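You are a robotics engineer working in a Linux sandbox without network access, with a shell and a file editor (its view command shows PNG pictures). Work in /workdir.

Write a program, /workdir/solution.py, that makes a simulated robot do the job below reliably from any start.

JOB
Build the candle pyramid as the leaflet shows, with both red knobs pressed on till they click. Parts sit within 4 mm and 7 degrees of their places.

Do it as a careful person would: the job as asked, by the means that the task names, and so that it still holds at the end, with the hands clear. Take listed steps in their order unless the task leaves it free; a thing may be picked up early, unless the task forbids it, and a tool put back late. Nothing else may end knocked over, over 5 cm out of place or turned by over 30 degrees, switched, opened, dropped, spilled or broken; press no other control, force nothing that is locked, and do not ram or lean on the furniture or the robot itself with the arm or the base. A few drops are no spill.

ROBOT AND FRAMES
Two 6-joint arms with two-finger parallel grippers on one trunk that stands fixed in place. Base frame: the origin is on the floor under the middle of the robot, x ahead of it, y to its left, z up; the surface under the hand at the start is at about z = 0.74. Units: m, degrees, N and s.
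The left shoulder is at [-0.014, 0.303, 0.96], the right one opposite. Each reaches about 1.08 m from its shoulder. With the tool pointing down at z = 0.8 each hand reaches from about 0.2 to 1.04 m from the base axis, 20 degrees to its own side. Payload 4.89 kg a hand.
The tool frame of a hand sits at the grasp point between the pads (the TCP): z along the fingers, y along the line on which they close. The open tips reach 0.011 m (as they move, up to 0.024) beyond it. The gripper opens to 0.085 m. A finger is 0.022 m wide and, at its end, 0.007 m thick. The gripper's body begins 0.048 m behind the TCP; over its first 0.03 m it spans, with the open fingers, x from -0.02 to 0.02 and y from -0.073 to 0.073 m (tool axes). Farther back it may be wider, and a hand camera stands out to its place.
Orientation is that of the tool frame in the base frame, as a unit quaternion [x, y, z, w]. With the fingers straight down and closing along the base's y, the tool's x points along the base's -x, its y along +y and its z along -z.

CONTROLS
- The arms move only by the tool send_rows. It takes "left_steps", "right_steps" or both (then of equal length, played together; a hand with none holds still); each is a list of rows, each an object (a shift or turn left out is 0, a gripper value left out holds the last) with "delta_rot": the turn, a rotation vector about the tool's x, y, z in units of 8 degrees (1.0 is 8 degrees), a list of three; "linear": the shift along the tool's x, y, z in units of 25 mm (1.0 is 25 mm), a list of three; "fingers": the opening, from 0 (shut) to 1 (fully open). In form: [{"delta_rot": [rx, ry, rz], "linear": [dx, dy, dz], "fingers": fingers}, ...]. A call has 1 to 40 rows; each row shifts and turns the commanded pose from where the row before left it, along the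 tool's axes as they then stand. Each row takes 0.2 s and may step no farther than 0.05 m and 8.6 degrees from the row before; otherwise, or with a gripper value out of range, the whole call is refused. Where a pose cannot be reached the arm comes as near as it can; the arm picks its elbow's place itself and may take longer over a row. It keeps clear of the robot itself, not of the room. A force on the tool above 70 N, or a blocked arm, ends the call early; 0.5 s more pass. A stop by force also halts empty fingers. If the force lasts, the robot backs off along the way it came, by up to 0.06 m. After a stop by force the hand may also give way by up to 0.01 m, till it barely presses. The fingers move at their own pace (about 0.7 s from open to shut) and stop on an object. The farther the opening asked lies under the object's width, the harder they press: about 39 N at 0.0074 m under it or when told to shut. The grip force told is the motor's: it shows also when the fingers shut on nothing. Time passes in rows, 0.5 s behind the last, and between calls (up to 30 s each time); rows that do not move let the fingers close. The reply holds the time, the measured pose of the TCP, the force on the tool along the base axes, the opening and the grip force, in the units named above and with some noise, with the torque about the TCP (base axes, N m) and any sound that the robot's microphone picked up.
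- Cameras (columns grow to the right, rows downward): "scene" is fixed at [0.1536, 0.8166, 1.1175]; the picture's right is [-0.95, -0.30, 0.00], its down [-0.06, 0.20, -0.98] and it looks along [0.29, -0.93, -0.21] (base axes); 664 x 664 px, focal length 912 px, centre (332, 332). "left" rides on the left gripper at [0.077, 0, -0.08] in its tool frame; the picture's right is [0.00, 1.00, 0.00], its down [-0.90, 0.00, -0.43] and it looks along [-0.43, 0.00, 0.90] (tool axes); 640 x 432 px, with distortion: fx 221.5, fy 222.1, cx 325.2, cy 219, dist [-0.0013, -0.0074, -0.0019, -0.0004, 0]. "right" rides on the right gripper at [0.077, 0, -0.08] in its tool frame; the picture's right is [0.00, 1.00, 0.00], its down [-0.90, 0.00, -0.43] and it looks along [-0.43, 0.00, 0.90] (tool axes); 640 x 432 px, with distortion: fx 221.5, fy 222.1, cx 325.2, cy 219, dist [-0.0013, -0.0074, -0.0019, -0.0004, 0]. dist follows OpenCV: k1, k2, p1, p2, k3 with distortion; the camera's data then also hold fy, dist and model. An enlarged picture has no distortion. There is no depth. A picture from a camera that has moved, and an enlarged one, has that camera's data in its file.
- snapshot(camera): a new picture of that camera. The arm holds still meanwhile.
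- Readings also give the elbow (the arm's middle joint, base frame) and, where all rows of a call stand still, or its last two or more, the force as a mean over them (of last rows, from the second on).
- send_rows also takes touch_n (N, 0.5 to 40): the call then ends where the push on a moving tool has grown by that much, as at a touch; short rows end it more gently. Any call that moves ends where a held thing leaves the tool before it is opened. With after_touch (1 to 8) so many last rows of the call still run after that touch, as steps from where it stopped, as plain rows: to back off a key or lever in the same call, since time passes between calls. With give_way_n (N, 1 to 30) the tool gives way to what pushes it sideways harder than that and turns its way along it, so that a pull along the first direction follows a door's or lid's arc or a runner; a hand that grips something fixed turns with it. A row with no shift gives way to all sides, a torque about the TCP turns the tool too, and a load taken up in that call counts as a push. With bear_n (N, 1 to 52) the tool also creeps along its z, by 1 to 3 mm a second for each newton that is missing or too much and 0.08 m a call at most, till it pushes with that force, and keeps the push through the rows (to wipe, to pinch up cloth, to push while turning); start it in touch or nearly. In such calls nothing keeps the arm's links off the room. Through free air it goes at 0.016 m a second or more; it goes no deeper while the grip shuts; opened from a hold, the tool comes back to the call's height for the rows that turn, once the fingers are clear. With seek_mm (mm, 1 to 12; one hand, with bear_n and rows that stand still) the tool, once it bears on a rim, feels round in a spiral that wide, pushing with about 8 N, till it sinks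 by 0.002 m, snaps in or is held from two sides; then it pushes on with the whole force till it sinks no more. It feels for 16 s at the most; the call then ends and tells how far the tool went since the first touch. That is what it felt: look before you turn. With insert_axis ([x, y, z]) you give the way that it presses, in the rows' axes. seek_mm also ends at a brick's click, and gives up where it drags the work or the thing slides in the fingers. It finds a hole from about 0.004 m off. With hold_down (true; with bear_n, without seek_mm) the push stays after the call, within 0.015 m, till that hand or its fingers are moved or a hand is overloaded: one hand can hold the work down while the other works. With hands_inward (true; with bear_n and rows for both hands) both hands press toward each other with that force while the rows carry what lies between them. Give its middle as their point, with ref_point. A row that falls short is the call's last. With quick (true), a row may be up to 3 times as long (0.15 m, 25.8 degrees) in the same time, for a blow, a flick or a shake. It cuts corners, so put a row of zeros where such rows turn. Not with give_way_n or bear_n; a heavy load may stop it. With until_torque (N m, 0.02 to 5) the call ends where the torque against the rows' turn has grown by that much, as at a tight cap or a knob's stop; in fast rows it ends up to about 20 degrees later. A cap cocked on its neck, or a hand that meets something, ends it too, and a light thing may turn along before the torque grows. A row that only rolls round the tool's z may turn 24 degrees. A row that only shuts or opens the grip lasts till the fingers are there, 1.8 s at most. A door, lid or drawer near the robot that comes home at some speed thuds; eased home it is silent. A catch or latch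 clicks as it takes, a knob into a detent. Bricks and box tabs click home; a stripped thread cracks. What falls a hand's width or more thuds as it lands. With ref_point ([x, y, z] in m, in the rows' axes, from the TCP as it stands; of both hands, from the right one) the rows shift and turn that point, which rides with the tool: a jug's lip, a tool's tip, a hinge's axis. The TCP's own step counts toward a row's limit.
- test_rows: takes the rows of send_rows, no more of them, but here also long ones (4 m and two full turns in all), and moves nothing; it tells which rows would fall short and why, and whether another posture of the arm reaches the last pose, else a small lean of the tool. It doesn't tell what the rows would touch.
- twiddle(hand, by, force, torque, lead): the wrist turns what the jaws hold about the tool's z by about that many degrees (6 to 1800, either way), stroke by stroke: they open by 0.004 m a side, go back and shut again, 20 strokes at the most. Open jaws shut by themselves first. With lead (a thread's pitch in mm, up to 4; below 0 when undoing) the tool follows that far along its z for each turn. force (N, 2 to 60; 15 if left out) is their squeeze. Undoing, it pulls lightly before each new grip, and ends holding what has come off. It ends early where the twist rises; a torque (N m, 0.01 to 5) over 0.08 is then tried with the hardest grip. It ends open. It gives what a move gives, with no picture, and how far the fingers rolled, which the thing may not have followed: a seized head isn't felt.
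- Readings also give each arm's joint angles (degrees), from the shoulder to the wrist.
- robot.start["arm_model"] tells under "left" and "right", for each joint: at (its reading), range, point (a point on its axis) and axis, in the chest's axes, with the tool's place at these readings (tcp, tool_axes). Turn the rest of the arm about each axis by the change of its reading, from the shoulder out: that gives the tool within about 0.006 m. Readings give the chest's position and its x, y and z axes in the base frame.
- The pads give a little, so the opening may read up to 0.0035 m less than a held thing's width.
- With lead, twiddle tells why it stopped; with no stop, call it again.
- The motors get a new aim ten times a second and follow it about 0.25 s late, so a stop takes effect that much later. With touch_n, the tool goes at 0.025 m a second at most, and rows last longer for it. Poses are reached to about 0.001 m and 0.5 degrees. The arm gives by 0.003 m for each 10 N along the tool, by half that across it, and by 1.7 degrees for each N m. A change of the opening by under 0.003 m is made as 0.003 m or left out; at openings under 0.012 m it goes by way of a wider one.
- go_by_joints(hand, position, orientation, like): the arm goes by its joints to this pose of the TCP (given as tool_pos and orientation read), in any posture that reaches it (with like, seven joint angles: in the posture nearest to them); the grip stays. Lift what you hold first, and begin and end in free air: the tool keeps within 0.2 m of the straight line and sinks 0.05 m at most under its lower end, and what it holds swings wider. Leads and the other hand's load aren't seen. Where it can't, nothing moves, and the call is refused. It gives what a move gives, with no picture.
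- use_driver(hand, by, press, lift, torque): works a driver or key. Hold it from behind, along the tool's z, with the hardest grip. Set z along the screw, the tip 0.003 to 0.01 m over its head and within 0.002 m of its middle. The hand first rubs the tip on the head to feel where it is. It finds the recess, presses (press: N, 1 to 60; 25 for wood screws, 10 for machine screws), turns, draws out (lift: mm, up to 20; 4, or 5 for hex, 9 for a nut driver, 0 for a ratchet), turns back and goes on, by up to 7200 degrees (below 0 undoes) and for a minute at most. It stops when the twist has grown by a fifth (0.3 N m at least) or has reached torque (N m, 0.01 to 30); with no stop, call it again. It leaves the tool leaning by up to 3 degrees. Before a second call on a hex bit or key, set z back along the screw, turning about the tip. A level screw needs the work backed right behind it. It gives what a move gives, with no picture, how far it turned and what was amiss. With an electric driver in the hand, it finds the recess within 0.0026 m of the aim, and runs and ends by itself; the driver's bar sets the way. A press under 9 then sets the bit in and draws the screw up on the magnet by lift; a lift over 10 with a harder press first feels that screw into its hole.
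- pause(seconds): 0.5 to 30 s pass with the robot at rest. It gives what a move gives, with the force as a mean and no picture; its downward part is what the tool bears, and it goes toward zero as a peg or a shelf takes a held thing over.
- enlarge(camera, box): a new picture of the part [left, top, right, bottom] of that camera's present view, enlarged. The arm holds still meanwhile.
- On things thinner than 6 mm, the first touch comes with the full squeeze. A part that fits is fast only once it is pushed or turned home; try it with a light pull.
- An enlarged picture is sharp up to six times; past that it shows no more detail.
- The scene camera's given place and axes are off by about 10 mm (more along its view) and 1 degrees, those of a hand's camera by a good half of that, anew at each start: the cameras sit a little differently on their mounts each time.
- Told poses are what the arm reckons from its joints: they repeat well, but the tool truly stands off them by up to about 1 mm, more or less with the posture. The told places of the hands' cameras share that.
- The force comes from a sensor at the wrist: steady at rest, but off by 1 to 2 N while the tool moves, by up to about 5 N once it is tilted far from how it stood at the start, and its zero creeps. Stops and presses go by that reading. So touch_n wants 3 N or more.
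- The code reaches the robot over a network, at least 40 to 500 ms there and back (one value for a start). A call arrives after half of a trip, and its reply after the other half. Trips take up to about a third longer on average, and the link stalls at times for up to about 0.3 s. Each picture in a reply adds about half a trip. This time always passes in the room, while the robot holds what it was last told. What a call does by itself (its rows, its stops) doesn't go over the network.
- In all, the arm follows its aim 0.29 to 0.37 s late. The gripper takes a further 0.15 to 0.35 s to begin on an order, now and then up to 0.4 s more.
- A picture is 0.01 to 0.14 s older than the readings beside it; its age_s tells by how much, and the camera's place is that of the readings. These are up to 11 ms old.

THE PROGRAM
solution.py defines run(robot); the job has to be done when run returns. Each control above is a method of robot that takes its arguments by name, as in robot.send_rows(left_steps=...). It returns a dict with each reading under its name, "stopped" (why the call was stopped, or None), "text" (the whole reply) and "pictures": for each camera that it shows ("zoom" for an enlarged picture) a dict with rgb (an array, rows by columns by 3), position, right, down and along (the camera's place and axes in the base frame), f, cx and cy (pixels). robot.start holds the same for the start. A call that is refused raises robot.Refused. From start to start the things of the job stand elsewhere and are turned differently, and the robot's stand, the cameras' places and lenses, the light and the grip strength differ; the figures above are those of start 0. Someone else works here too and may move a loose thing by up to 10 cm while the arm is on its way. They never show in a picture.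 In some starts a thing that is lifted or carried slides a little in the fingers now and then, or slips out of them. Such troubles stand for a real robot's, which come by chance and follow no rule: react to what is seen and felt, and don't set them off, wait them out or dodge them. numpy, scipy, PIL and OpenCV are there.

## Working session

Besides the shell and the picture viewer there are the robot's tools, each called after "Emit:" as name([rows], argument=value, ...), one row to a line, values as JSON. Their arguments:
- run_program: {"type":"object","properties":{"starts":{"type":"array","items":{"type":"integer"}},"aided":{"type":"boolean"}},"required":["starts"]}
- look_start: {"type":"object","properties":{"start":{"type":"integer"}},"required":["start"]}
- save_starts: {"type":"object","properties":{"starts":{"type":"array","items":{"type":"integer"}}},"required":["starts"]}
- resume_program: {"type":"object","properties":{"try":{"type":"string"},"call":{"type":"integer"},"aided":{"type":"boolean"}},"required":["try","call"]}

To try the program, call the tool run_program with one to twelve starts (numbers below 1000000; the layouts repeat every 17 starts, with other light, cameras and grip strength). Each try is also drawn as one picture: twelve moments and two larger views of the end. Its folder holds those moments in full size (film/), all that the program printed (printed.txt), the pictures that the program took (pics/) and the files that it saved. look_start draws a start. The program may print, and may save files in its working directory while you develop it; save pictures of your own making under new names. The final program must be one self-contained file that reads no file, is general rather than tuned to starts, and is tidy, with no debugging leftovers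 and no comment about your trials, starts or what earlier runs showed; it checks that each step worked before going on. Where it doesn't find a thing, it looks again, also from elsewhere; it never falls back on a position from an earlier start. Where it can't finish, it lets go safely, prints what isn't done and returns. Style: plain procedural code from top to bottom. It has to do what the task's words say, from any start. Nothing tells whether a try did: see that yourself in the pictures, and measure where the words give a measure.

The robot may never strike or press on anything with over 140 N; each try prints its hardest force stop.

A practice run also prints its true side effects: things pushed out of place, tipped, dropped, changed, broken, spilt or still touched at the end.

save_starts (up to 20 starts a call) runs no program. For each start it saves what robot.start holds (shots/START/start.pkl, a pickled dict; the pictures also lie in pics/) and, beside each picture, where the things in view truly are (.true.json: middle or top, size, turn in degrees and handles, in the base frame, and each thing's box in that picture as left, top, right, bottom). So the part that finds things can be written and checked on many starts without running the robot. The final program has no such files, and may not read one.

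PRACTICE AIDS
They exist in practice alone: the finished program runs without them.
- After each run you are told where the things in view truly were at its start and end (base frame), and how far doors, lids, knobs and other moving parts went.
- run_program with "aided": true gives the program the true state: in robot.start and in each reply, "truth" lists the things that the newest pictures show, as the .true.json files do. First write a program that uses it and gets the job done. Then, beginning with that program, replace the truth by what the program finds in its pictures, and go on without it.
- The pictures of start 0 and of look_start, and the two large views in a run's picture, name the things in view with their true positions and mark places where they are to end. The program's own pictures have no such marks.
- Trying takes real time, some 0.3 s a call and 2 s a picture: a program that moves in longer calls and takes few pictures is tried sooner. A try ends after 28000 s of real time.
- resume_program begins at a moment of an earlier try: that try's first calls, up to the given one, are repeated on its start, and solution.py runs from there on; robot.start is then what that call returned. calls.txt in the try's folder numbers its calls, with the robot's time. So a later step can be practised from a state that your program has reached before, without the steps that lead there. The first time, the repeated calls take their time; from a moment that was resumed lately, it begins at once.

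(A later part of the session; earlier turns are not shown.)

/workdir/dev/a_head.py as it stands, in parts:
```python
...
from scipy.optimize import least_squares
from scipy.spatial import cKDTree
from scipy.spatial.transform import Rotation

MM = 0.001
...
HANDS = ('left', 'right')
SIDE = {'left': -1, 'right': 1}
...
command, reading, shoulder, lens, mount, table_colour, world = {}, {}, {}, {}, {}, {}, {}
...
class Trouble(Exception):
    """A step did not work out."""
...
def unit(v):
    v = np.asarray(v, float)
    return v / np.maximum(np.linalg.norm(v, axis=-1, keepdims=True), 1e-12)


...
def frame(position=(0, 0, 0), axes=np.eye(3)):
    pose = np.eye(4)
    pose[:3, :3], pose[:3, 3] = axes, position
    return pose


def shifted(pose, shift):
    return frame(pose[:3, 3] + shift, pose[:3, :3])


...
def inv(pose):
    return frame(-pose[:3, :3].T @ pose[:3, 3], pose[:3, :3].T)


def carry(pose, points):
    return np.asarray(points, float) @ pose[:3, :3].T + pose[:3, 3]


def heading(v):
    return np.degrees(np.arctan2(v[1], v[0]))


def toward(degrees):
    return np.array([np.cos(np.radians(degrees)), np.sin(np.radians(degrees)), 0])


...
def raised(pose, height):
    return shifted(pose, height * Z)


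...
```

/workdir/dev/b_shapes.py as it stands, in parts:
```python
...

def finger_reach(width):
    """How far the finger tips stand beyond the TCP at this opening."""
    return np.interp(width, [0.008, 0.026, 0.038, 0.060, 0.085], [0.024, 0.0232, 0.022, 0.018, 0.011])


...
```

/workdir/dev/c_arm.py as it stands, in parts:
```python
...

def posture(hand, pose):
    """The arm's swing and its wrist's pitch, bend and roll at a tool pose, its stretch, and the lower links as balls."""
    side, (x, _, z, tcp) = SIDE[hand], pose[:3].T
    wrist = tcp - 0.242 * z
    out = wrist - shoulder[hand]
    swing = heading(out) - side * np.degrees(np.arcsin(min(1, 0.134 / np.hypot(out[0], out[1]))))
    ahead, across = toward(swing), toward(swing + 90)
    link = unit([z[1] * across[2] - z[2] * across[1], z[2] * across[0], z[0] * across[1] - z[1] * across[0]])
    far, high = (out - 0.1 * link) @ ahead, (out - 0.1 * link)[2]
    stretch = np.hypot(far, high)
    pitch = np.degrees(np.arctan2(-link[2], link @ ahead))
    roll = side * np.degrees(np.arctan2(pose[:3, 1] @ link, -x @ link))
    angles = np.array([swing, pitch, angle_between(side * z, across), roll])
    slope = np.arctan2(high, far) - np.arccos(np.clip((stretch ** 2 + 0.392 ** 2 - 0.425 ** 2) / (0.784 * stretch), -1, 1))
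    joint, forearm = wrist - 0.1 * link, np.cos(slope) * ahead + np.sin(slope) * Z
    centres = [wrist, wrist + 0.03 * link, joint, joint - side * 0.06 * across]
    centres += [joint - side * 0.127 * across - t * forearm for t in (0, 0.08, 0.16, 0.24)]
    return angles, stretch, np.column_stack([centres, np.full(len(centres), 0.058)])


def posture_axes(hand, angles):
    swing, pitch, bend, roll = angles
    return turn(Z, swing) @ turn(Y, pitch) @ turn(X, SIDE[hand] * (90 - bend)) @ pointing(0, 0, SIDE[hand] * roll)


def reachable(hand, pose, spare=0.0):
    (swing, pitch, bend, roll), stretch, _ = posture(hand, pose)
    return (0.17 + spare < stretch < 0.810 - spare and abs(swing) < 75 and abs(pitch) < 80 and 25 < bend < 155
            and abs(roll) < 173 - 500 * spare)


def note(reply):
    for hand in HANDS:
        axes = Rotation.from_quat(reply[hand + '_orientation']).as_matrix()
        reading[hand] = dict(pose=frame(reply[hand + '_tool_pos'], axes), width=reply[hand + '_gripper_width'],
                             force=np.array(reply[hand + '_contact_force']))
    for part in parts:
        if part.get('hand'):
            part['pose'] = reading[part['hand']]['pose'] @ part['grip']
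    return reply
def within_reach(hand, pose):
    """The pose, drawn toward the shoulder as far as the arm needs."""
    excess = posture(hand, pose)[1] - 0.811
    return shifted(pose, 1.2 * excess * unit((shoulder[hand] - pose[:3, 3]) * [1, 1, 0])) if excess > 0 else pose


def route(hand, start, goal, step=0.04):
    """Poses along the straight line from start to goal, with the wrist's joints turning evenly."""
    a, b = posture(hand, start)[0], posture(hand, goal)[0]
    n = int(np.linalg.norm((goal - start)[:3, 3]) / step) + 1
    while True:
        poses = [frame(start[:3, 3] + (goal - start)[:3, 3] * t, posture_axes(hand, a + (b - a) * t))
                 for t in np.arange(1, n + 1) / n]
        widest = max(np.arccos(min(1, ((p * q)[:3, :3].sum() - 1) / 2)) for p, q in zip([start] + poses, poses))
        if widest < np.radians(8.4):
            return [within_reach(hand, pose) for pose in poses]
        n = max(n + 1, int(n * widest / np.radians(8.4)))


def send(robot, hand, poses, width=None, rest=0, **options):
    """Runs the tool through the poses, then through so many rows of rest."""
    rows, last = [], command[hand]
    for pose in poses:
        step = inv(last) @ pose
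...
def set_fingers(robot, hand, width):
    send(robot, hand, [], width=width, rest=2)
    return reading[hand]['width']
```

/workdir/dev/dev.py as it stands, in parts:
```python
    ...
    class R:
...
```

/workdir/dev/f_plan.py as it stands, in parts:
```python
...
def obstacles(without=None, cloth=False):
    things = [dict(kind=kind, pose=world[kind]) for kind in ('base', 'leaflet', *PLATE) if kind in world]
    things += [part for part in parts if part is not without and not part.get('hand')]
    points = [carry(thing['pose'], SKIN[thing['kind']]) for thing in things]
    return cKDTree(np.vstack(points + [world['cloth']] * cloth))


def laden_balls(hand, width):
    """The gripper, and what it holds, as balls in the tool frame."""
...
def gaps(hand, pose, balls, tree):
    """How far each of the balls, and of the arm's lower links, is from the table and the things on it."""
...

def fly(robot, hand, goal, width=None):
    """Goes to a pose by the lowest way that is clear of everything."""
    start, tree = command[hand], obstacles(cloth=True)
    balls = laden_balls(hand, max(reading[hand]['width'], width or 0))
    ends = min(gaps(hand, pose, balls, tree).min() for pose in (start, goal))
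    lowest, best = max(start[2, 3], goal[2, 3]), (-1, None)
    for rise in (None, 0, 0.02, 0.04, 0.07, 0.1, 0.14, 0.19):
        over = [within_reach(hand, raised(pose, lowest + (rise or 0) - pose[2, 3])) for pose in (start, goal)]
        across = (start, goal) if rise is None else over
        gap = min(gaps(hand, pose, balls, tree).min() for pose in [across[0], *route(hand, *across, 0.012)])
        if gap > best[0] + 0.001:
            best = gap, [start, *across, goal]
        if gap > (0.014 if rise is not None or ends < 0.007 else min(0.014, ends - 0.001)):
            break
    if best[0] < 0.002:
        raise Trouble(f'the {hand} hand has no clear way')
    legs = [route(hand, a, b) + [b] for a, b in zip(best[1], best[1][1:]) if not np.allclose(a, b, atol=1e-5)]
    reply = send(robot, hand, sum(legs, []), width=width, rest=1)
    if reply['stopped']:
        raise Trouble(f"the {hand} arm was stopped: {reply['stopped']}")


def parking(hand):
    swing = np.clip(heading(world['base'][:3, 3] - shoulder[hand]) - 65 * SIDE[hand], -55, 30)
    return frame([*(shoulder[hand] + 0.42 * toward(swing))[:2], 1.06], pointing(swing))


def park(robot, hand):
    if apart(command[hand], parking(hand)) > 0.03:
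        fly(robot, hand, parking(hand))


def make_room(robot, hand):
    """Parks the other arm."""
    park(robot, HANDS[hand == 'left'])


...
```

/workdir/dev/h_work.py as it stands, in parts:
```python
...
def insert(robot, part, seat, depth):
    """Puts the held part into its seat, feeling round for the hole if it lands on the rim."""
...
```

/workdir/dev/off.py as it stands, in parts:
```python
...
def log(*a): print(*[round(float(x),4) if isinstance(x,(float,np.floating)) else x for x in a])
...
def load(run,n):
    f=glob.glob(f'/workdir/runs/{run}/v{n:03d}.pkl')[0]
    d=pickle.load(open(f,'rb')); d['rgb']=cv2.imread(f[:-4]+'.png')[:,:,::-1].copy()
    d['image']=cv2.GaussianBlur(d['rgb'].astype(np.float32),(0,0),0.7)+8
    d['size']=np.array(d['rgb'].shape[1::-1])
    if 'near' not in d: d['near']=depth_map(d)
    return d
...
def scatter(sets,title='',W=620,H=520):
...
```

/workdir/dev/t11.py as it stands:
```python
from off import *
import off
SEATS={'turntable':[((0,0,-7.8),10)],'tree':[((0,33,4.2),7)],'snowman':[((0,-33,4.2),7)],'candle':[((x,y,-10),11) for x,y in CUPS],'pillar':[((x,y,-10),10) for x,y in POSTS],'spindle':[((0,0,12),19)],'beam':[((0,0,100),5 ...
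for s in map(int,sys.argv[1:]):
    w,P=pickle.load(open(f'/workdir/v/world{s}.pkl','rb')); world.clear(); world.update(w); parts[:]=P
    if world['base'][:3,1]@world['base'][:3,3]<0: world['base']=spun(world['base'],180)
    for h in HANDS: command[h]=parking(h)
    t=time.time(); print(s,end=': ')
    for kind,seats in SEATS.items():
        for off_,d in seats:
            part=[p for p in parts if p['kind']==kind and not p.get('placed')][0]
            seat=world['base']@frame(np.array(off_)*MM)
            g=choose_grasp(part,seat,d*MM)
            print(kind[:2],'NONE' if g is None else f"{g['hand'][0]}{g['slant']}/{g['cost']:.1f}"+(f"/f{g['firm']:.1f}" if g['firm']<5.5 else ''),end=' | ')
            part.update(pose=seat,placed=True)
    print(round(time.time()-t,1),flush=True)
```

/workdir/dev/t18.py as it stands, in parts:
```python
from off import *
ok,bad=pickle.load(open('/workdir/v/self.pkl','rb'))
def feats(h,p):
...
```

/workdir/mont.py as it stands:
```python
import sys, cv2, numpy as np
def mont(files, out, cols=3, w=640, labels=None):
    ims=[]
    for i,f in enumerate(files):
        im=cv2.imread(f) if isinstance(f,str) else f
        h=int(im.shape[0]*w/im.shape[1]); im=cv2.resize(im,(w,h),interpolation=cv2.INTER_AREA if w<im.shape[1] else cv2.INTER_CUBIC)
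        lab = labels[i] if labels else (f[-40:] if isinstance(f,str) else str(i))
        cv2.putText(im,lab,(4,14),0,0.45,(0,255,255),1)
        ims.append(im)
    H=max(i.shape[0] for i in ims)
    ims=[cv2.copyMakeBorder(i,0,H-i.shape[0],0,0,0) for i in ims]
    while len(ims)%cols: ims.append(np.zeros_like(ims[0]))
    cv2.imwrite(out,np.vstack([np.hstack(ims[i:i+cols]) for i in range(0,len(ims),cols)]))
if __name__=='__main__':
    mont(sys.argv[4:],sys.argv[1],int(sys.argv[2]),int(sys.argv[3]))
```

View /workdir/v/a.png

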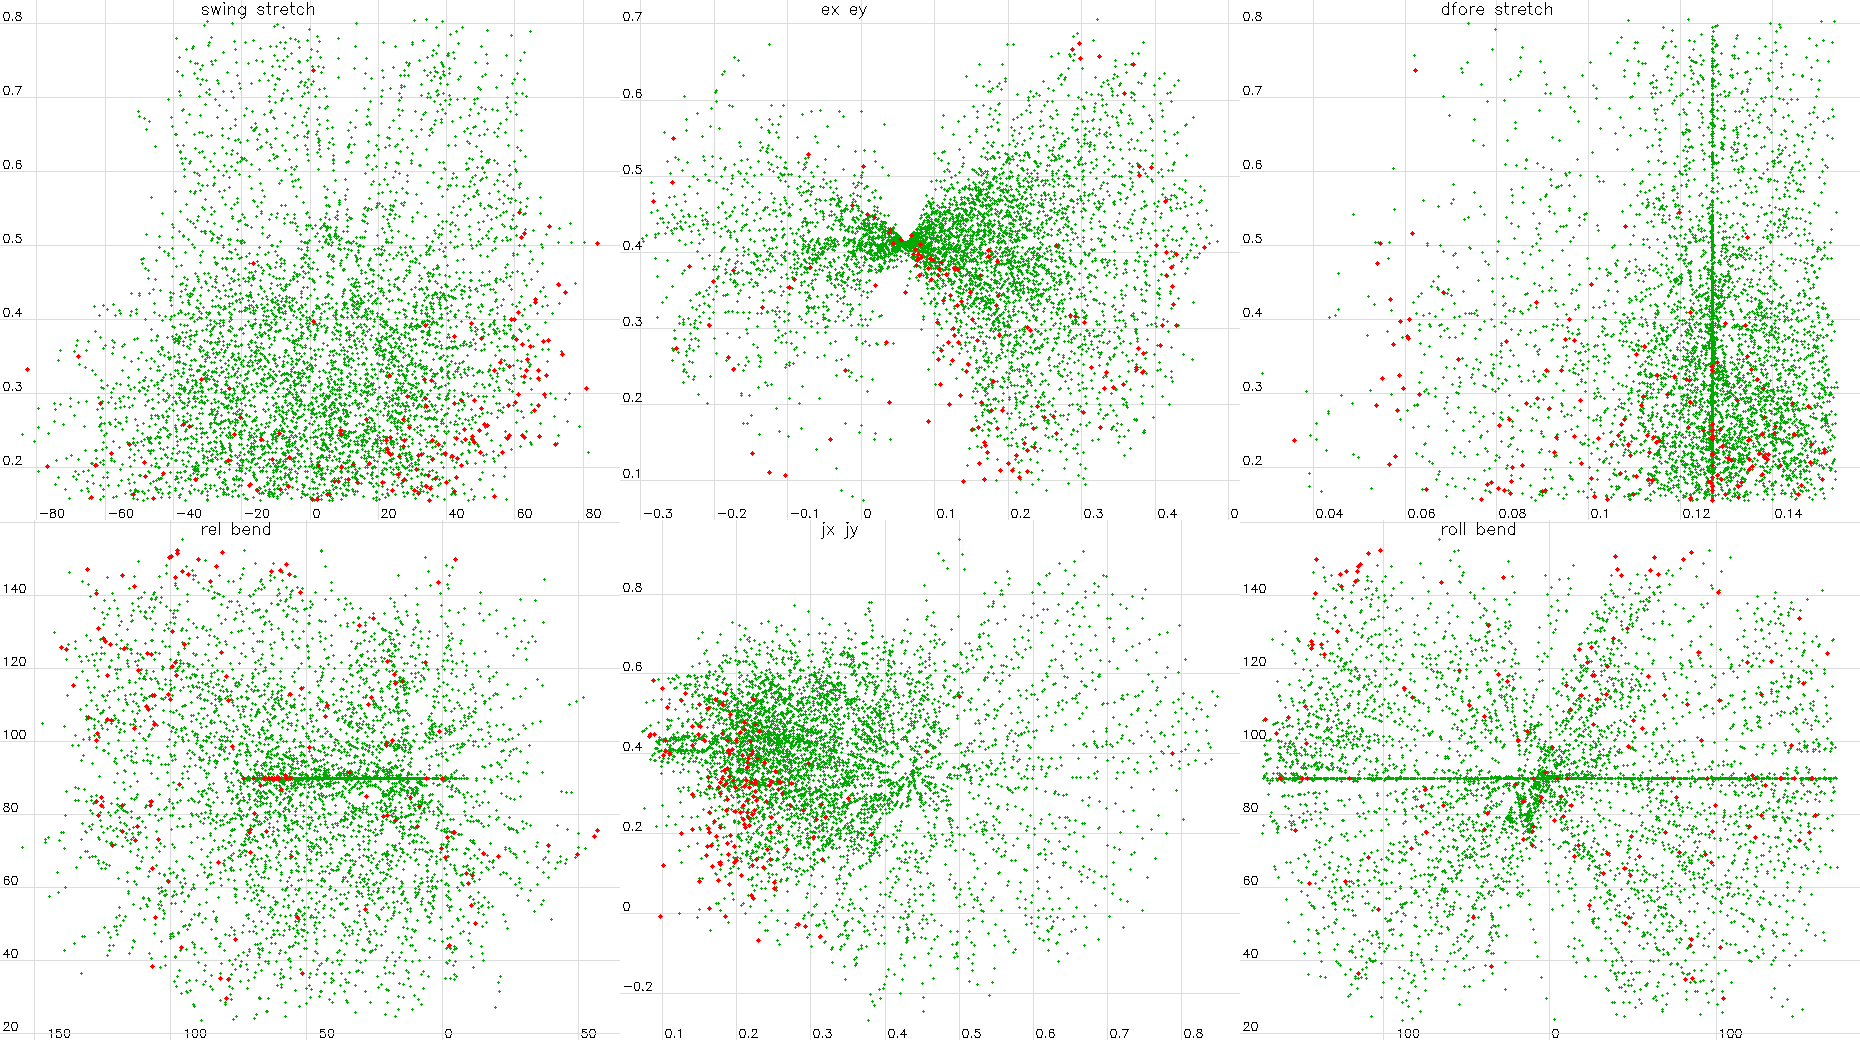

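```bash
cd /workdir/dev; cat > t19.py <<'E'
from off import *
ok,bad=pickle.load(open('/workdir/v/self.pkl','rb'))
bad=[b for b in bad if 'other' not in b[2]]
HB=np.array([(0,0,0,.03),(0,.045,-.05,.02),(0,-.045,-.05,.02),(0,0,-.1,.045),(0,0,-.17,.042),(.082,0,-.102,.025),(-.044,0,-.105,.025)])
def seg(P,a,b):
    t=np.clip((P[:,:3]-a)@(b-a)/((b-a)@(b-a)),0,1); return np.linalg.norm(P[:,:3]-a-t[:,None]*(b-a),axis=1)-P[:,3]
def feats(h,p):
    (swing,pitch,bend,roll),stretch,L=posture(h,p); side=SIDE[h]
    ahead,across=toward(swing),toward(swing+90); fore=unit(L[4,:3]-L[5,:3]); elbow=L[4,:3]-0.392*fore
    H=np.column_stack([carry(p,HB[:,:3]),HB[:,3]]); W=L[:4]; A=np.vstack([H,W]); s=shoulder[h]
    up0=s+side*.138*across; up1=elbow+side*.131*across
    f=np.array([1,-side,1,1]); k=np.argmin(seg(np.vstack([A,L]),np.array([0,0,.5]),np.array([0,0,1.6])))
    return dict(colH=seg(H,s-.5*Z,s).min(),colW=seg(L[:5],s-.5*Z,s).min(),upH=seg(H,up0,up1).min(),upW=seg(W,up0,up1).min(),foreH=seg(H,elbow,L[4,:3]).min(),
      trunk=seg(np.vstack([A,L]),np.array([0,0,.5]),np.array([0,0,1.6])).min(),stretch=stretch,far=(L[2,:3]-s)@ahead,link=seg(H[3:],L[4,:3],L[2,:3]).min(),bend=bend,tz=np.vstack([A,L])[k,2],ty=(np.vstack([A,L])*f)[k,1],tx=np.vstack([A,L])[k,0],upT=seg(np.array([[*(up0+t*(up1-up0)),.06] for t in (0,.25,.5,.75,1)]),np.array([0,0,.5]),np.array([0,0,1.6])).min())
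S=[[feats(h,p) for h,p,*_ in s] for s in (ok,bad)]
K=list(S[0][0]); O,B=[np.array([[f[k] for k in K] for f in s]) for s in S]
left=np.ones(len(B),bool); alive=np.ones(len(O),bool)
for it in range(9):
    best=max(((((B[left,i]<=t).sum())/(((O[alive,i]<=t).sum())+6),i,t) for i in range(len(K)) for t in np.unique(B[left,i])))
    _,i,t=best; print(K[i],round(t,4),'bad',(B[left,i]<=t).sum(),'ok lost',(O[alive,i]<=t).sum()); left&=B[:,i]>t; alive&=O[:,i]>t
    if not left.any(): break
print(left.sum()); print(K); print(B[left].round(3))
mont([scatter([(R[:,[K.index(a),K.index(b)]].clip(-1,.4 if b!='tz' else 2),c,r) for R,c,r in ((O,(0,170,0),1),(B,(0,0,255),2))],a+' '+b) for a,b in (('upW','upH'),('colW','colH'),('trunk','tz'),('foreH','upW'),('tx','ty'),('trunk','upW'))],'/workdir/v/a.png',3,620,['']*6)
E
python3 t19.py
```

```text
stretch 0.1449 bad 92 ok lost 0
upH 0.07 bad 25 ok lost 0
upW 0.0784 bad 27 ok lost 6
upT 0.0122 bad 6 ok lost 0
upH 0.0834 bad 12 ok lost 6
colW 0.0929 bad 15 ok lost 13
far -0.0768 bad 4 ok lost 0
tx -0.1028 bad 11 ok lost 16
trunk 0.0355 bad 13 ok lost 29
101
['colH', 'colW', 'upH', 'upW', 'foreH', 'trunk', 'stretch', 'far', 'link', 'bend', 'tz', 'ty', 'tx', 'upT']
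[[ 0.26   0.145  0.226 ...  0.084  0.15   0.264]
 [ 0.287  0.309  0.295 ...  0.053  0.102  0.301]
 [ 0.46   0.351  0.376 ... -0.008  0.104  0.032]
 ...
 [ 0.296  0.194  0.291 ...  0.158  0.131  0.24 ]
 [ 0.314  0.153  0.27  ...  0.011  0.175  0.207]
 [ 0.324  0.158  0.272 ...  0.055  0.185  0.212]]
```

View /workdir/v/a.png

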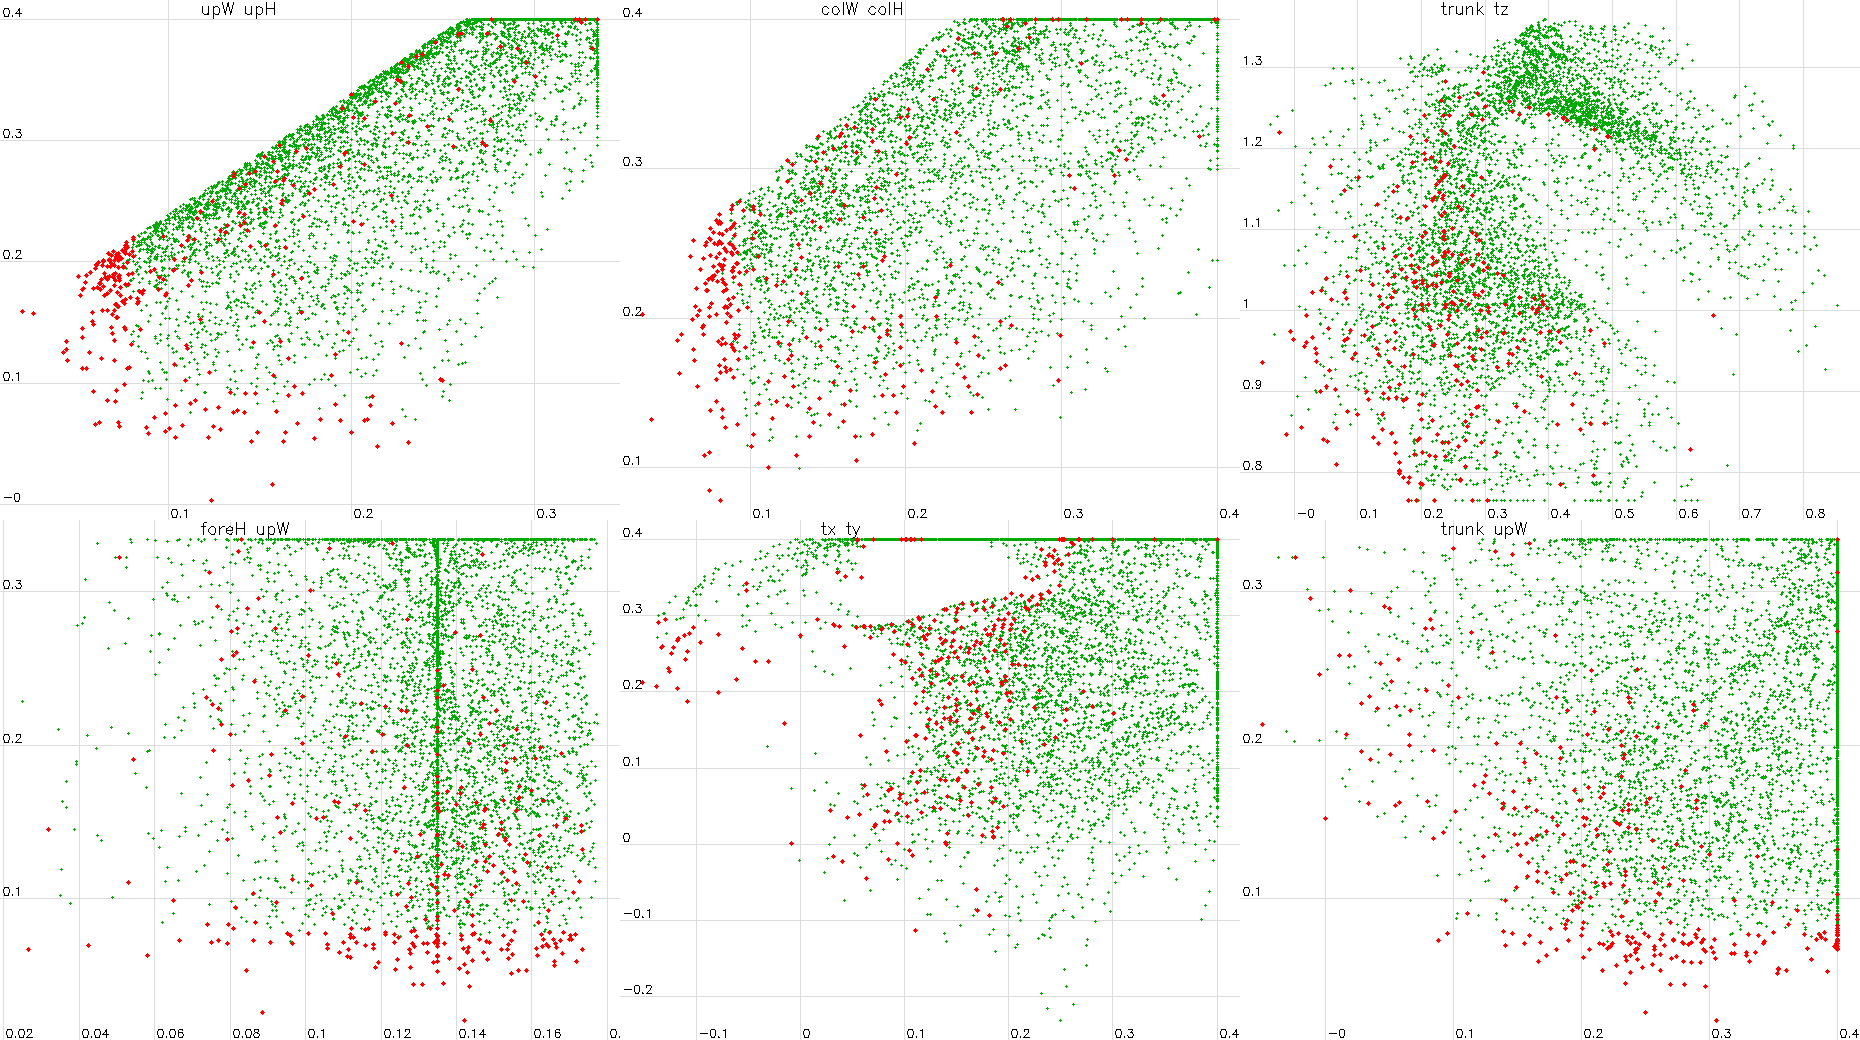

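```bash
cd /workdir; python3 mont.py v/m.png 3 600 runs/013_start7/film/10*.png runs/013_start0/film/06*.png runs/013_start13/film/10*.png; cd dev; cat >> t19.py <<'E'
def allb(h,p):
    L=posture(h,p)[2]; H=np.column_stack([carry(p,HB[:,:3]),HB[:,3]]); return np.vstack([H,L])*[1,-SIDE[h],1,1]
rem=(B[:,K.index('stretch')]>.15)&(B[:,K.index('upH')]>.09)&(B[:,K.index('upW')]>.085)&(B[:,K.index('foreH')]>.085)
print('rem',rem.sum())
def nearest_ball(h,p):
    A=allb(h,p); return A[np.argmin(A[:,0]-A[:,3]+0.5*np.maximum(0,A[:,2]-.9))]
PO=np.array([nearest_ball(h,p) for h,p in ok]); PB=np.array([nearest_ball(*b[:2]) for b,r in zip(bad,rem) if r])
PO=PO[PO[:,0]<.35]
g=lambda P,a:np.column_stack([P[:,0]-P[:,3],P[:,a]-(a==2)*P[:,3]])
mont([scatter([(g(PO,a),(0,170,0),1),(g(PB,a),(0,0,255),3)]) for a in (1,2)]+[scatter([(R[:,[K.index('foreH'),K.index('bend')]],c,r) for R,c,r in ((O,(0,170,0),1),(B[rem],(0,0,255),3))])],'/workdir/v/a.png',3,620,['']*3)
mont(['/workdir/v/m.png','/workdir/v/a.png'],'/workdir/v/b.png',1,1800,['',''])
E
python3 t19.py | tail -1
```

```text
rem 108
```

View /workdir/v/b.png

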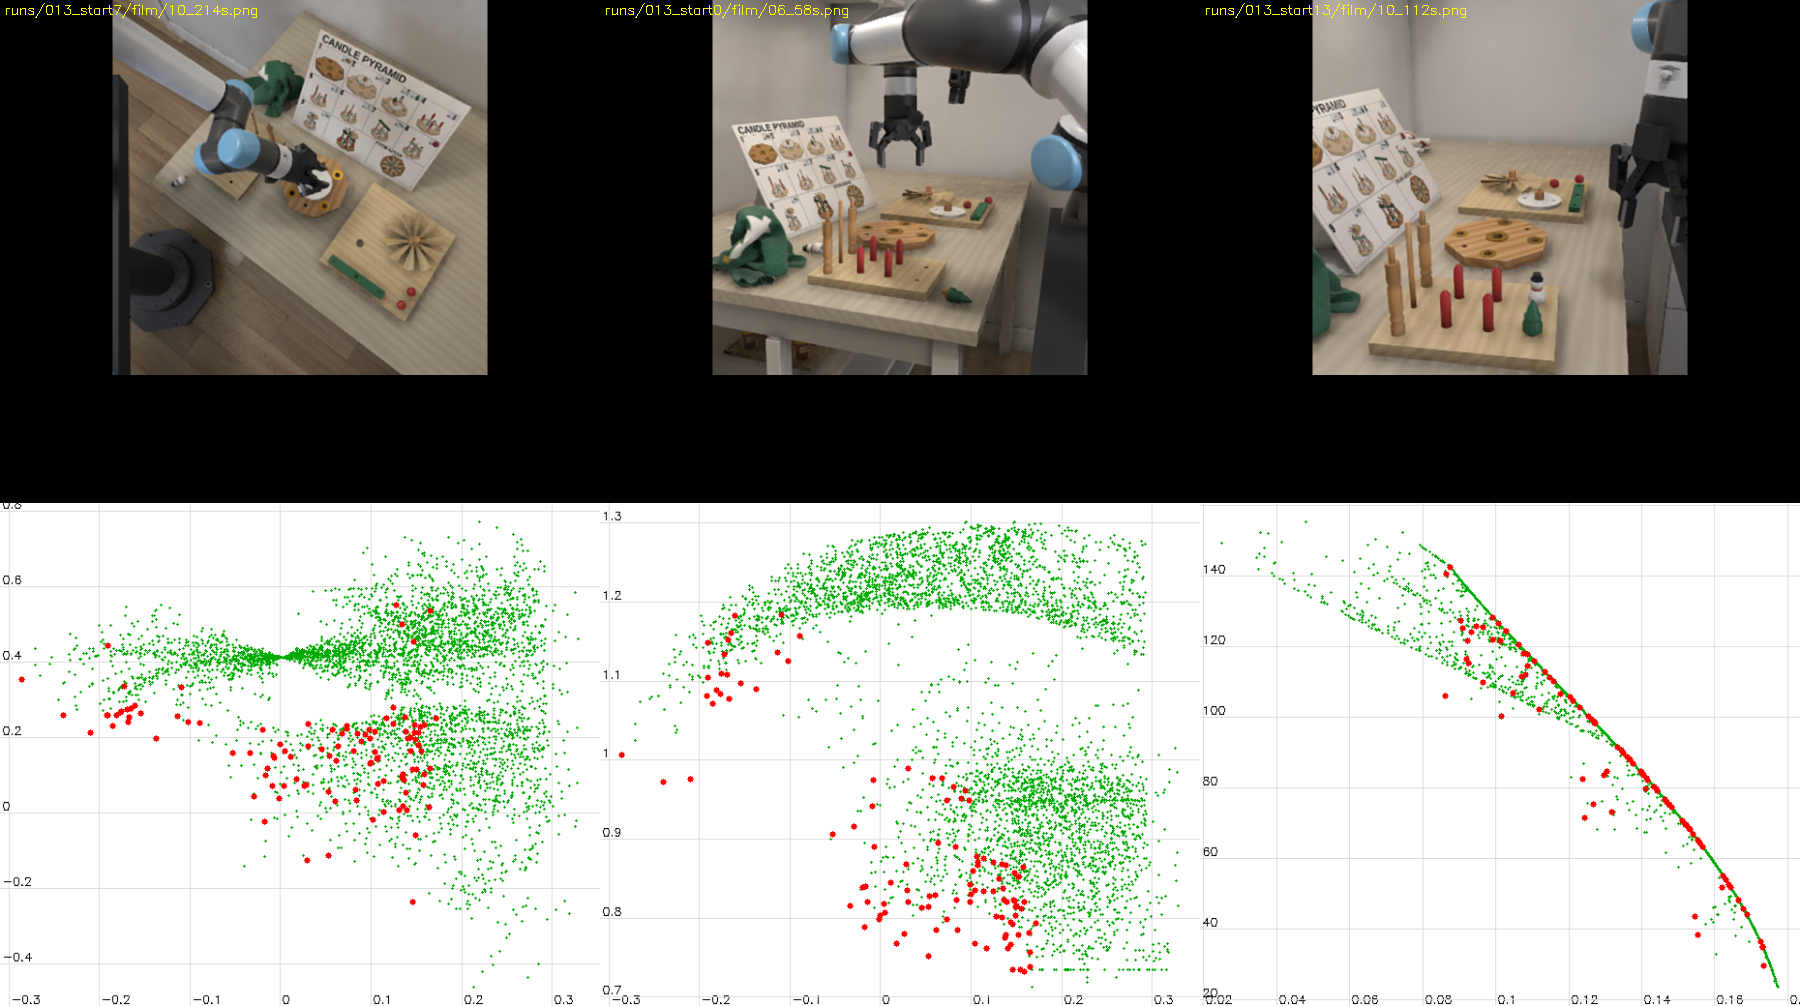

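```bash
cd /workdir/dev; cat > t20.py <<'E'
from off import *
ok,bad=pickle.load(open('/workdir/v/self.pkl','rb'))
bad=[b for b in bad if 'other' not in b[2]]
HB=np.array([(0,0,0,.03),(0,.045,-.05,.02),(0,-.045,-.05,.02),(0,0,-.1,.045),(0,0,-.17,.042),(.082,0,-.102,.025),(-.044,0,-.105,.025)])
def seg(P,a,b):
    t=np.clip((P[:,:3]-a)@(b-a)/((b-a)@(b-a)),0,1); return np.linalg.norm(P[:,:3]-a-t[:,None]*(b-a),axis=1)-P[:,3]
def feats(h,p):
    (swing,pitch,bend,roll),stretch,L=posture(h,p); side=SIDE[h]
    ahead,across=toward(swing),toward(swing+90); fore=unit(L[4,:3]-L[5,:3]); elbow=L[4,:3]-0.392*fore
    H=np.column_stack([carry(p,HB[:,:3]),HB[:,3]]); W=L[:4]; A=np.vstack([H,W]); s=shoulder[h]
    up0=s+side*.138*across; up1=elbow+side*.131*across
    F=dict(stretch=stretch,up=seg(A,up0,up1).min(),far=(L[2,:3]-s)@ahead,foreCam=seg(H[5:6],elbow,L[4,:3]).min(),foreOth=seg(H[[0,1,2,6]],elbow,L[4,:3]).min(),upE=up1[0])
    for z0 in (.76,.8,.84):
        for x0 in (.1,.15):
            F[f'box{x0},{z0}']=(np.hypot(np.maximum(A[:,0]-x0,0),np.maximum(A[:,2]-z0,0))-A[:,3]).min()
    U=np.vstack([np.linspace(up0,up1,4),W[:,:3]])
    for mx in (-.3,-.25,-.2,-.15): F[f'mast{mx}']=np.hypot(U[:,0]-mx,U[:,1]).min()
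    return F
S=[[feats(h,p) for h,p,*_ in s] for s in (ok,bad)]
K=list(S[0][0]); O,B=[np.array([[f[k] for k in K] for f in s]) for s in S]
left=np.ones(len(B),bool); alive=np.ones(len(O),bool)
for it in range(14):
    best=max(((((B[left,i]<=t).sum())/(((O[alive,i]<=t).sum())+10),i,t) for i in range(len(K)) for t in np.unique(B[left,i])))
    _,i,t=best; print(K[i],round(t,4),'bad',(B[left,i]<=t).sum(),'ok lost',(O[alive,i]<=t).sum()); left&=B[:,i]>t; alive&=O[:,i]>t
    if not left.any(): break
print(left.sum()); print(K)
for i in np.flatnonzero(left)[:20]: print(B[i].round(3),posture(*bad[i][:2])[0].round(),bad[i][3:])
E
python3 t20.py
```

```text
up 0.0725 bad 110 ok lost 1
box0.15,0.8 -0.0059 bad 45 ok lost 1
up 0.0784 bad 41 ok lost 8
mast-0.15 0.0835 bad 13 ok lost 0
box0.15,0.76 0.0262 bad 25 ok lost 13
box0.15,0.76 0.0378 bad 21 ok lost 21
up 0.081 bad 8 ok lost 9
far -0.0768 bad 4 ok lost 0
box0.15,0.76 0.0411 bad 5 ok lost 15
up 0.0835 bad 5 ok lost 18
mast-0.15 0.1234 bad 4 ok lost 13
box0.15,0.76 0.0468 bad 4 ok lost 27
foreOth 0.0972 bad 8 ok lost 71
mast-0.15 0.1721 bad 5 ok lost 54
8
['stretch', 'up', 'far', 'foreCam', 'foreOth', 'upE', 'box0.1,0.76', 'box0.15,0.76', 'box0.1,0.8', 'box0.15,0.8', 'box0.1,0.84', 'box0.15,0.84', 'mast-0.3', 'mast-0.25', 'mast-0.2', 'mast-0.15']
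[0.17  0.099 0.141 0.065 0.1   0.434 0.093 0.062 0.069 0.029 0.054 0.006 0.475 0.435 0.399 0.365] [   9.  -29.  144. -117.] (0.032, 7.0)
[ 0.25   0.097  0.046  0.236  0.171 -0.303  0.19   0.177  0.154  0.137  0.119  0.098  0.337  0.325  0.32   0.311] [-9. -0. 90. 75.] (0.004, 1.0)
[0.207 0.132 0.182 0.279 0.239 0.386 0.111 0.074 0.091 0.047 0.079 0.03  0.568 0.528 0.49  0.454] [ 49. -12.  30. 104.] (0.003, 1.0)
[0.259 0.103 0.2   0.184 0.197 0.45  0.11  0.061 0.106 0.056 0.106 0.056 0.541 0.501 0.463 0.427] [ 37. -59.  72. -11.] (0.02, 3.0)
[0.168 0.097 0.149 0.134 0.14  0.413 0.115 0.084 0.089 0.051 0.072 0.026 0.49  0.45  0.413 0.378] [ 15. -35. 122.  22.] (0.013, 3.0)
[0.184 0.086 0.153 0.178 0.214 0.431 0.104 0.068 0.084 0.04  0.072 0.023 0.532 0.492 0.454 0.418] [ 33. -45.  73. -16.] (0.014, 2.0)
[ 0.246  0.089  0.128  0.228  0.228 -0.153  0.17   0.15   0.137  0.112  0.107  0.076  0.287  0.265  0.251  0.247] [ 9. 30. 64. 32.] (0.009, 2.0)
[ 0.165  0.095  0.147  0.101  0.125  0.265  0.066  0.066  0.027  0.026 -0.012 -0.014  0.417  0.385  0.356  0.332] [ -32.  -36.  130. -128.] (0.006, 2.0)
```

```bash
cd /workdir/dev; cat > sub.py <<'E'
def sub(f,a,b):
    s=open(f).read(); assert s.count(a)==1,(f,s.count(a),a); open(f,'w').write(s.replace(a,b))
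def func(f,name,new):
    import re
    s=open(f).read(); m=re.search(r'^def '+name+r'\(.*?(?=^\S|\Z)',s[s.index('def '+name+'('):].replace('\ndef ','\n\0def ').replace('\0',''),re.S|re.M)
    i=s.index('def '+name+'('); n=re.search(r'\n\n\n+(?=\S)',s[i:]); j=i+n.start() if n else len(s.rstrip())
    open(f,'w').write(s[:i]+new.strip('\n')+s[j:])
E
python3 - <<'E'
from sub import *
func('c_arm.py','reachable','''
def reachable(hand, pose, spare=0.0):
    """Tells whether a tool pose is within the joints' ranges, and clear of the upper arm, the stand and the other shoulder."""
    (swing, pitch, bend, roll), stretch, links = posture(hand, pose)
    if not (0.16 + spare < stretch < 0.810 - spare and abs(swing) < 80 and abs(pitch) < 80 and 25 < bend < 141 - 300 * spare
            and abs(roll) < 173 - 500 * spare):
        return False
    centres, radii = np.vstack([carry(pose, BULK[:, :3]), links[:4, :3]]), np.r_[BULK[:, 3], links[:4, 3]] + spare
    elbow = links[4, :3] + 0.392 * unit(links[5, :3] - links[4, :3])
    upper = np.linspace(shoulder[hand], elbow, 12) + SIDE[hand] * 0.135 * toward(swing + 90)
    return ((cdist(centres, upper).min(1) > radii + 0.09).all() and np.hypot(upper[:, 0] + 0.15, upper[:, 1]).min() > 0.18
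            and (np.hypot(*np.maximum(centres[:, ::2] - [0.15, 0.76], 0).T) > radii + 0.055).all()
            and np.linalg.norm(centres - shoulder[other(hand)], axis=1).min() > 0.3 and (links[2, :3] - shoulder[hand]) @ toward(swing) > 0.02)
''')
sub('c_arm.py',"def posture(hand, pose):","""def other(hand):
    return HANDS[hand == 'left']


def posture(hand, pose):""")
sub('a_head.py',"from scipy.spatial import cKDTree\n","from scipy.spatial import cKDTree\nfrom scipy.spatial.distance import cdist\n")
sub('b_shapes.py',"\n\n\ndef finger_reach","\nBULK = MM * np.array([(0, 0, 0, 30), (0, 45, -50, 20), (0, -45, -50, 20), (0, 0, -100, 45), (0, 0, -170, 42),\n                      (82, 0, -102, 25), (-44, 0, -105, 25)])\n\n\ndef finger_reach")
func('c_arm.py','route','''
def route(hand, start, goal, step=0.04):
    """Poses from start to goal, on an arc round the shoulder and with the wrist's joints turning evenly."""
    def coordinates(pose):
        out = pose[:3, 3] - shoulder[hand]
        return np.r_[np.hypot(out[0], out[1]), heading(out), out[2], posture(hand, pose)[0]]
    a, b = coordinates(start), coordinates(goal)
    n = int(np.linalg.norm((goal - start)[:3, 3]) / step) + 1
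    while True:
        poses = [frame(shoulder[hand] + c[0] * toward(c[1]) + c[2] * Z, posture_axes(hand, c[3:])) for c in np.linspace(a, b, n + 1)[1:]]
        poses = [within_reach(hand, pose) for pose in poses]
        excess = max(max(np.arccos(min(1, ((p * q)[:3, :3].sum() - 1) / 2)) / np.radians(8.4), np.linalg.norm((p - q)[:3, 3]) / 0.048)
                     for p, q in zip([within_reach(hand, start)] + poses, poses))
        if excess < 1:
            return poses
        n = max(n + 1, int(n * excess))
''')
func('c_arm.py','send','''
def rows_for(hand, poses):
    steps = [inv(last) @ pose for last, pose in zip([command[hand], *poses], poses)]
    return [{'linear': (step[:3, 3] / 0.025).tolist(),
             'delta_rot': (Rotation.from_matrix(step[:3, :3]).as_rotvec(degrees=True) / 8).tolist()} for step in steps]


def passable(robot, hand, poses):
    """Asks the robot whether the arm can go through these poses."""
    stride = len(poses) // 40 + 1
    reply = robot.test_rows(**{hand + '_steps': rows_for(hand, poses[::-stride][::-1])})
    if 'fall short' in reply['text']: log('   test', reply['text'])
    return 'fall short' not in reply['text']


def send(robot, hand, poses, width=None, rest=0, **options):
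    """Runs the tool through the poses, then through so many rows of rest; tells why it was stopped, if it was."""
    poses = [command[hand]] * (not poses) + poses
    poses += poses[-1:] * rest
    for first in range(0, len(poses), 40):
        rows = rows_for(hand, poses[first:first + 40])
        if width is not None and not first:
            rows[0]['fingers'] = min(1.0, width / 0.085)
        reply = note(robot.send_rows(**{hand + '_steps': rows}, **options))
        command[hand] = poses[first + len(rows) - 1]
        astray = 'short' in reply['text']
        if astray or np.linalg.norm((command[hand] - reading[hand]['pose'])[:3, 3]) > 0.003 and not reply['stopped']:
            log('   astray', (command[hand] - reading[hand]['pose'])[:3, 3] / MM, reply['text'][-300:])
        if reply['stopped'] or astray or 'bear_n' in options:
            command[hand] = reading[hand]['pose']
        if reply['stopped']:
            break
        if astray:
            raise Trouble(f'the {hand} arm fell short')
    return reply
''')
sub('c_arm.py',"send(robot, hand, [], width=width, rest=2)","send(robot, hand, [], width=width, rest=1)")
func('f_plan.py','fly','''
def fly(robot, hand, goal, width=None):
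    """Goes to a pose by the lowest way that is clear of everything."""
    start, tree = command[hand], obstacles(cloth=True)
    balls = laden_balls(hand, max(reading[hand]['width'], width or 0))
    ends = min(gaps(hand, pose, balls, tree).min() for pose in (start, goal))
    lowest, ways = max(start[2, 3], goal[2, 3]), []
    for out, rise in itertools.product((0, 0.08, 0.16), (None, 0, 0.02, 0.04, 0.07, 0.1, 0.14, 0.19)):
        over = [pose if rise is None else within_reach(hand, raised(pose, lowest + rise - pose[2, 3])) for pose in (start, goal)]
        if out:
            middle = route(hand, *over, 0.02)
            middle = middle[len(middle) // 2]
            over.insert(1, within_reach(hand, shifted(middle, out * toward(heading(middle[:3, 3] - shoulder[hand])))))
        passed = [over[0]] + [pose for a, b in zip(over, over[1:]) for pose in route(hand, a, b, 0.012)]
        gap = min(gaps(hand, pose, balls, tree).min() for pose in passed)
        corners = [start, *over, goal]
        poses = [pose for a, b in zip(corners, corners[1:]) if not np.allclose(a, b, atol=1e-5) for pose in route(hand, a, b) + [b]] or [goal]
        if gap > (0.014 if rise is not None or ends < 0.007 else min(0.014, ends - 0.001)) and passable(robot, hand, poses):
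            break
        ways += [(gap, poses)] * bool(0.002 < gap <= 0.014)
    else:
        poses = next((way for _, way in sorted(ways, key=lambda way: -way[0]) if passable(robot, hand, way)), None)
    if poses is None:
        raise Trouble(f'the {hand} hand has no clear way')
    reply = send(robot, hand, poses, width=width)
    if reply['stopped']:
        raise Trouble(f"the {hand} arm was stopped: {reply['stopped']}")
''')
sub('f_plan.py',"park(robot, HANDS[hand == 'left'])","park(robot, other(hand))")
E
cat > t21.py <<'E'
from off import *
ok,bad=pickle.load(open('/workdir/v/self.pkl','rb'))
print(np.mean([reachable(h,p) for h,p in ok]), [(b[2][-10:],b[3]) for b in bad if reachable(*b[:2])])
t=time.time(); [reachable(h,p) for h,p in ok]; print((time.time()-t)/len(ok))
E
python3 t21.py; python3 t11.py $(seq 0 16) 2>&1 | cut -c1-220
```

```text
0.9169601482854495 [("bot's body", 0.004), ("bot's body", 0.003), ("bot's body", 0.02), ("bot's body", 0.013), ("bot's body", 0.009), ("bot's body", 0.006)]
0.00012218388724481762
0: tu r0/0.3 | tr NONE | sn r-52/2.9 | ca r0/0.4 | ca r0/0.3 | ca r0/0.4 | ca l0/0.3 | pi r0/0.3 | pi l0/0.3 | sp r0/0.3 | be r0/0.8 | kn r0/0.6 | kn r0/0.7 | wh r0/0.3 | 4.7
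1: tu r0/0.3 | tr r0/0.8 | sn r0/0.7 | ca r0/0.3 | ca r0/0.3 | ca r0/0.3 | ca l0/0.3 | pi l0/0.3 | pi l0/0.3 | sp r0/0.3 | be r0/0.8 | kn r0/0.7 | kn r0/0.6 | wh r-15/0.8 | 6.1
2: tu r0/0.3 | tr l-52/2.4 | sn l-38/2.9/f4.4 | ca r0/0.3 | ca r0/0.3 | ca r0/0.3 | ca r0/0.3 | pi l0/0.3 | pi l0/0.3 | sp r0/0.3 | be r0/0.7 | kn r-8/0.9 | kn r0/0.8 | wh r-36/1.7 | 5.2
3: tu r0/0.3 | tr l52/2.5 | sn r0/0.6 | ca l0/0.5 | ca r0/0.3 | ca r0/0.3 | ca r0/0.3 | pi l0/0.3 | pi l0/0.3 | sp r0/0.3 | be r0/0.8 | kn r0/0.7 | kn r0/0.7 | wh r-8/0.7 | 4.8
4: tu r0/0.3 | tr r-38/1.9 | sn NONE | ca r0/0.3 | ca l0/0.3 | ca r0/0.4 | ca r0/0.4 | pi r0/0.3 | pi r0/0.3 | sp r0/0.3 | be r0/0.8 | kn r0/0.6 | kn r0/0.7 | wh r0/0.3 | 4.6
5: tu l0/0.3 | tr l-52/2.4 | sn l-38/2.1 | ca l0/0.4 | ca l0/0.4 | ca l0/0.3 | ca r0/0.3 | pi l0/0.3 | pi l0/0.3 | sp l0/0.3 | be l0/0.6 | kn r0/0.6 | kn r0/0.7 | wh l-15/0.8 | 4.2
6: tu r0/0.3 | tr NONE | sn l-52/2.3 | ca r0/0.3 | ca r0/0.3 | ca r0/0.3 | ca l0/0.3 | pi l0/0.3 | pi l0/0.3 | sp r0/0.3 | be r0/0.8 | kn r0/0.6 | kn r0/0.6 | wh r-22/1.0 | 4.4
7: tu r0/0.3 | tr r52/2.2 | sn r-60/4.1/f4.2 | ca r0/0.3 | ca l0/0.3 | ca r0/0.3 | ca l0/0.3 | pi l0/0.3 | pi l0/0.3 | sp l0/0.3 | be r0/0.8 | kn r0/0.6 | kn r-8/1.1 | wh r-15/1.0 | 4.5
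8: tu r0/0.3 | tr r-60/3.0 | sn l-38/1.9 | ca r0/0.3 | ca r0/0.3 | ca r0/0.3 | ca l0/0.3 | pi l0/0.3 | pi l0/0.3 | sp r0/0.3 | be r0/0.8 | kn r0/0.6 | kn r0/0.7 | wh r-8/0.6 | 5.1
9: tu r0/0.3 | tr l-45/3.4/f4.3 | sn r0/0.6 | ca l0/0.3 | ca r0/0.3 | ca r0/0.3 | ca r0/0.3 | pi l0/0.3 | pi l0/0.3 | sp r0/0.3 | be r0/0.8 | kn r0/0.7 | kn r0/0.7 | wh r-22/1.0 | 5.0
10: tu r0/0.3 | tr l-52/2.4 | sn l-45/2.8/f5.0 | ca l0/0.3 | ca r0/0.3 | ca r0/0.3 | ca l0/0.3 | pi l0/0.3 | pi l0/0.3 | sp l0/0.3 | be r0/0.8 | kn r0/0.5 | kn r0/0.7 | wh r-15/0.9 | 4.1
11: tu r0/0.3 | tr r-38/2.1 | sn l-52/2.5 | ca r0/0.3 | ca l0/0.4 | ca r0/0.3 | ca l0/0.3 | pi l0/0.3 | pi l0/0.3 | sp r0/0.3 | be r0/0.8 | kn r0/0.6 | kn r-15/1.8/f4.9 | wh r-36/1.5 | 4.6
12: tu r0/0.3 | tr l-45/2.1 | sn l-52/2.3 | ca r0/0.3 | ca r0/0.4 | ca l0/0.3 | ca r0/0.3 | pi l0/0.3 | pi l0/0.3 | sp r0/0.3 | be r0/0.8 | kn r0/0.6 | kn r0/0.6 | wh r-8/0.6 | 4.8
13: tu r0/0.3 | tr r0/0.8 | sn r0/0.6 | ca r0/0.3 | ca r0/0.4 | ca r0/0.4 | ca l0/0.3 | pi r0/0.3 | pi r0/0.3 | sp r0/0.3 | be r0/0.7 | kn r0/0.6 | kn r0/0.6 | wh r0/0.3 | 6.4
14: tu l0/0.3 | tr r0/0.8 | sn l-38/2.1 | ca l0/0.3 | ca l0/0.4 | ca l0/0.4 | ca l0/0.3 | pi l0/0.3 | pi l0/0.3 | sp l0/0.3 | be r0/0.8 | kn r0/0.5 | kn r-8/1.0 | wh r-36/1.5 | 5.3
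15: tu r0/0.3 | tr NONE | sn l-52/2.4 | ca r0/0.3 | ca r0/0.3 | ca l0/0.3 | ca r0/0.3 | pi l0/0.3 | pi l0/0.3 | sp l0/0.3 | be r0/0.8 | kn r0/0.6 | kn r0/0.7 | wh r0/0.4 | 4.4
16: tu r0/0.3 | tr l-52/2.3 | sn NONE | ca r0/0.3 | ca r0/0.3 | ca r0/0.3 | ca l0/0.3 | pi l0/0.3 | pi l0/0.3 | sp r0/0.3 | be r0/0.8 | kn r0/0.6 | kn r0/0.6 | wh r-8/0.6 | 5.0
```

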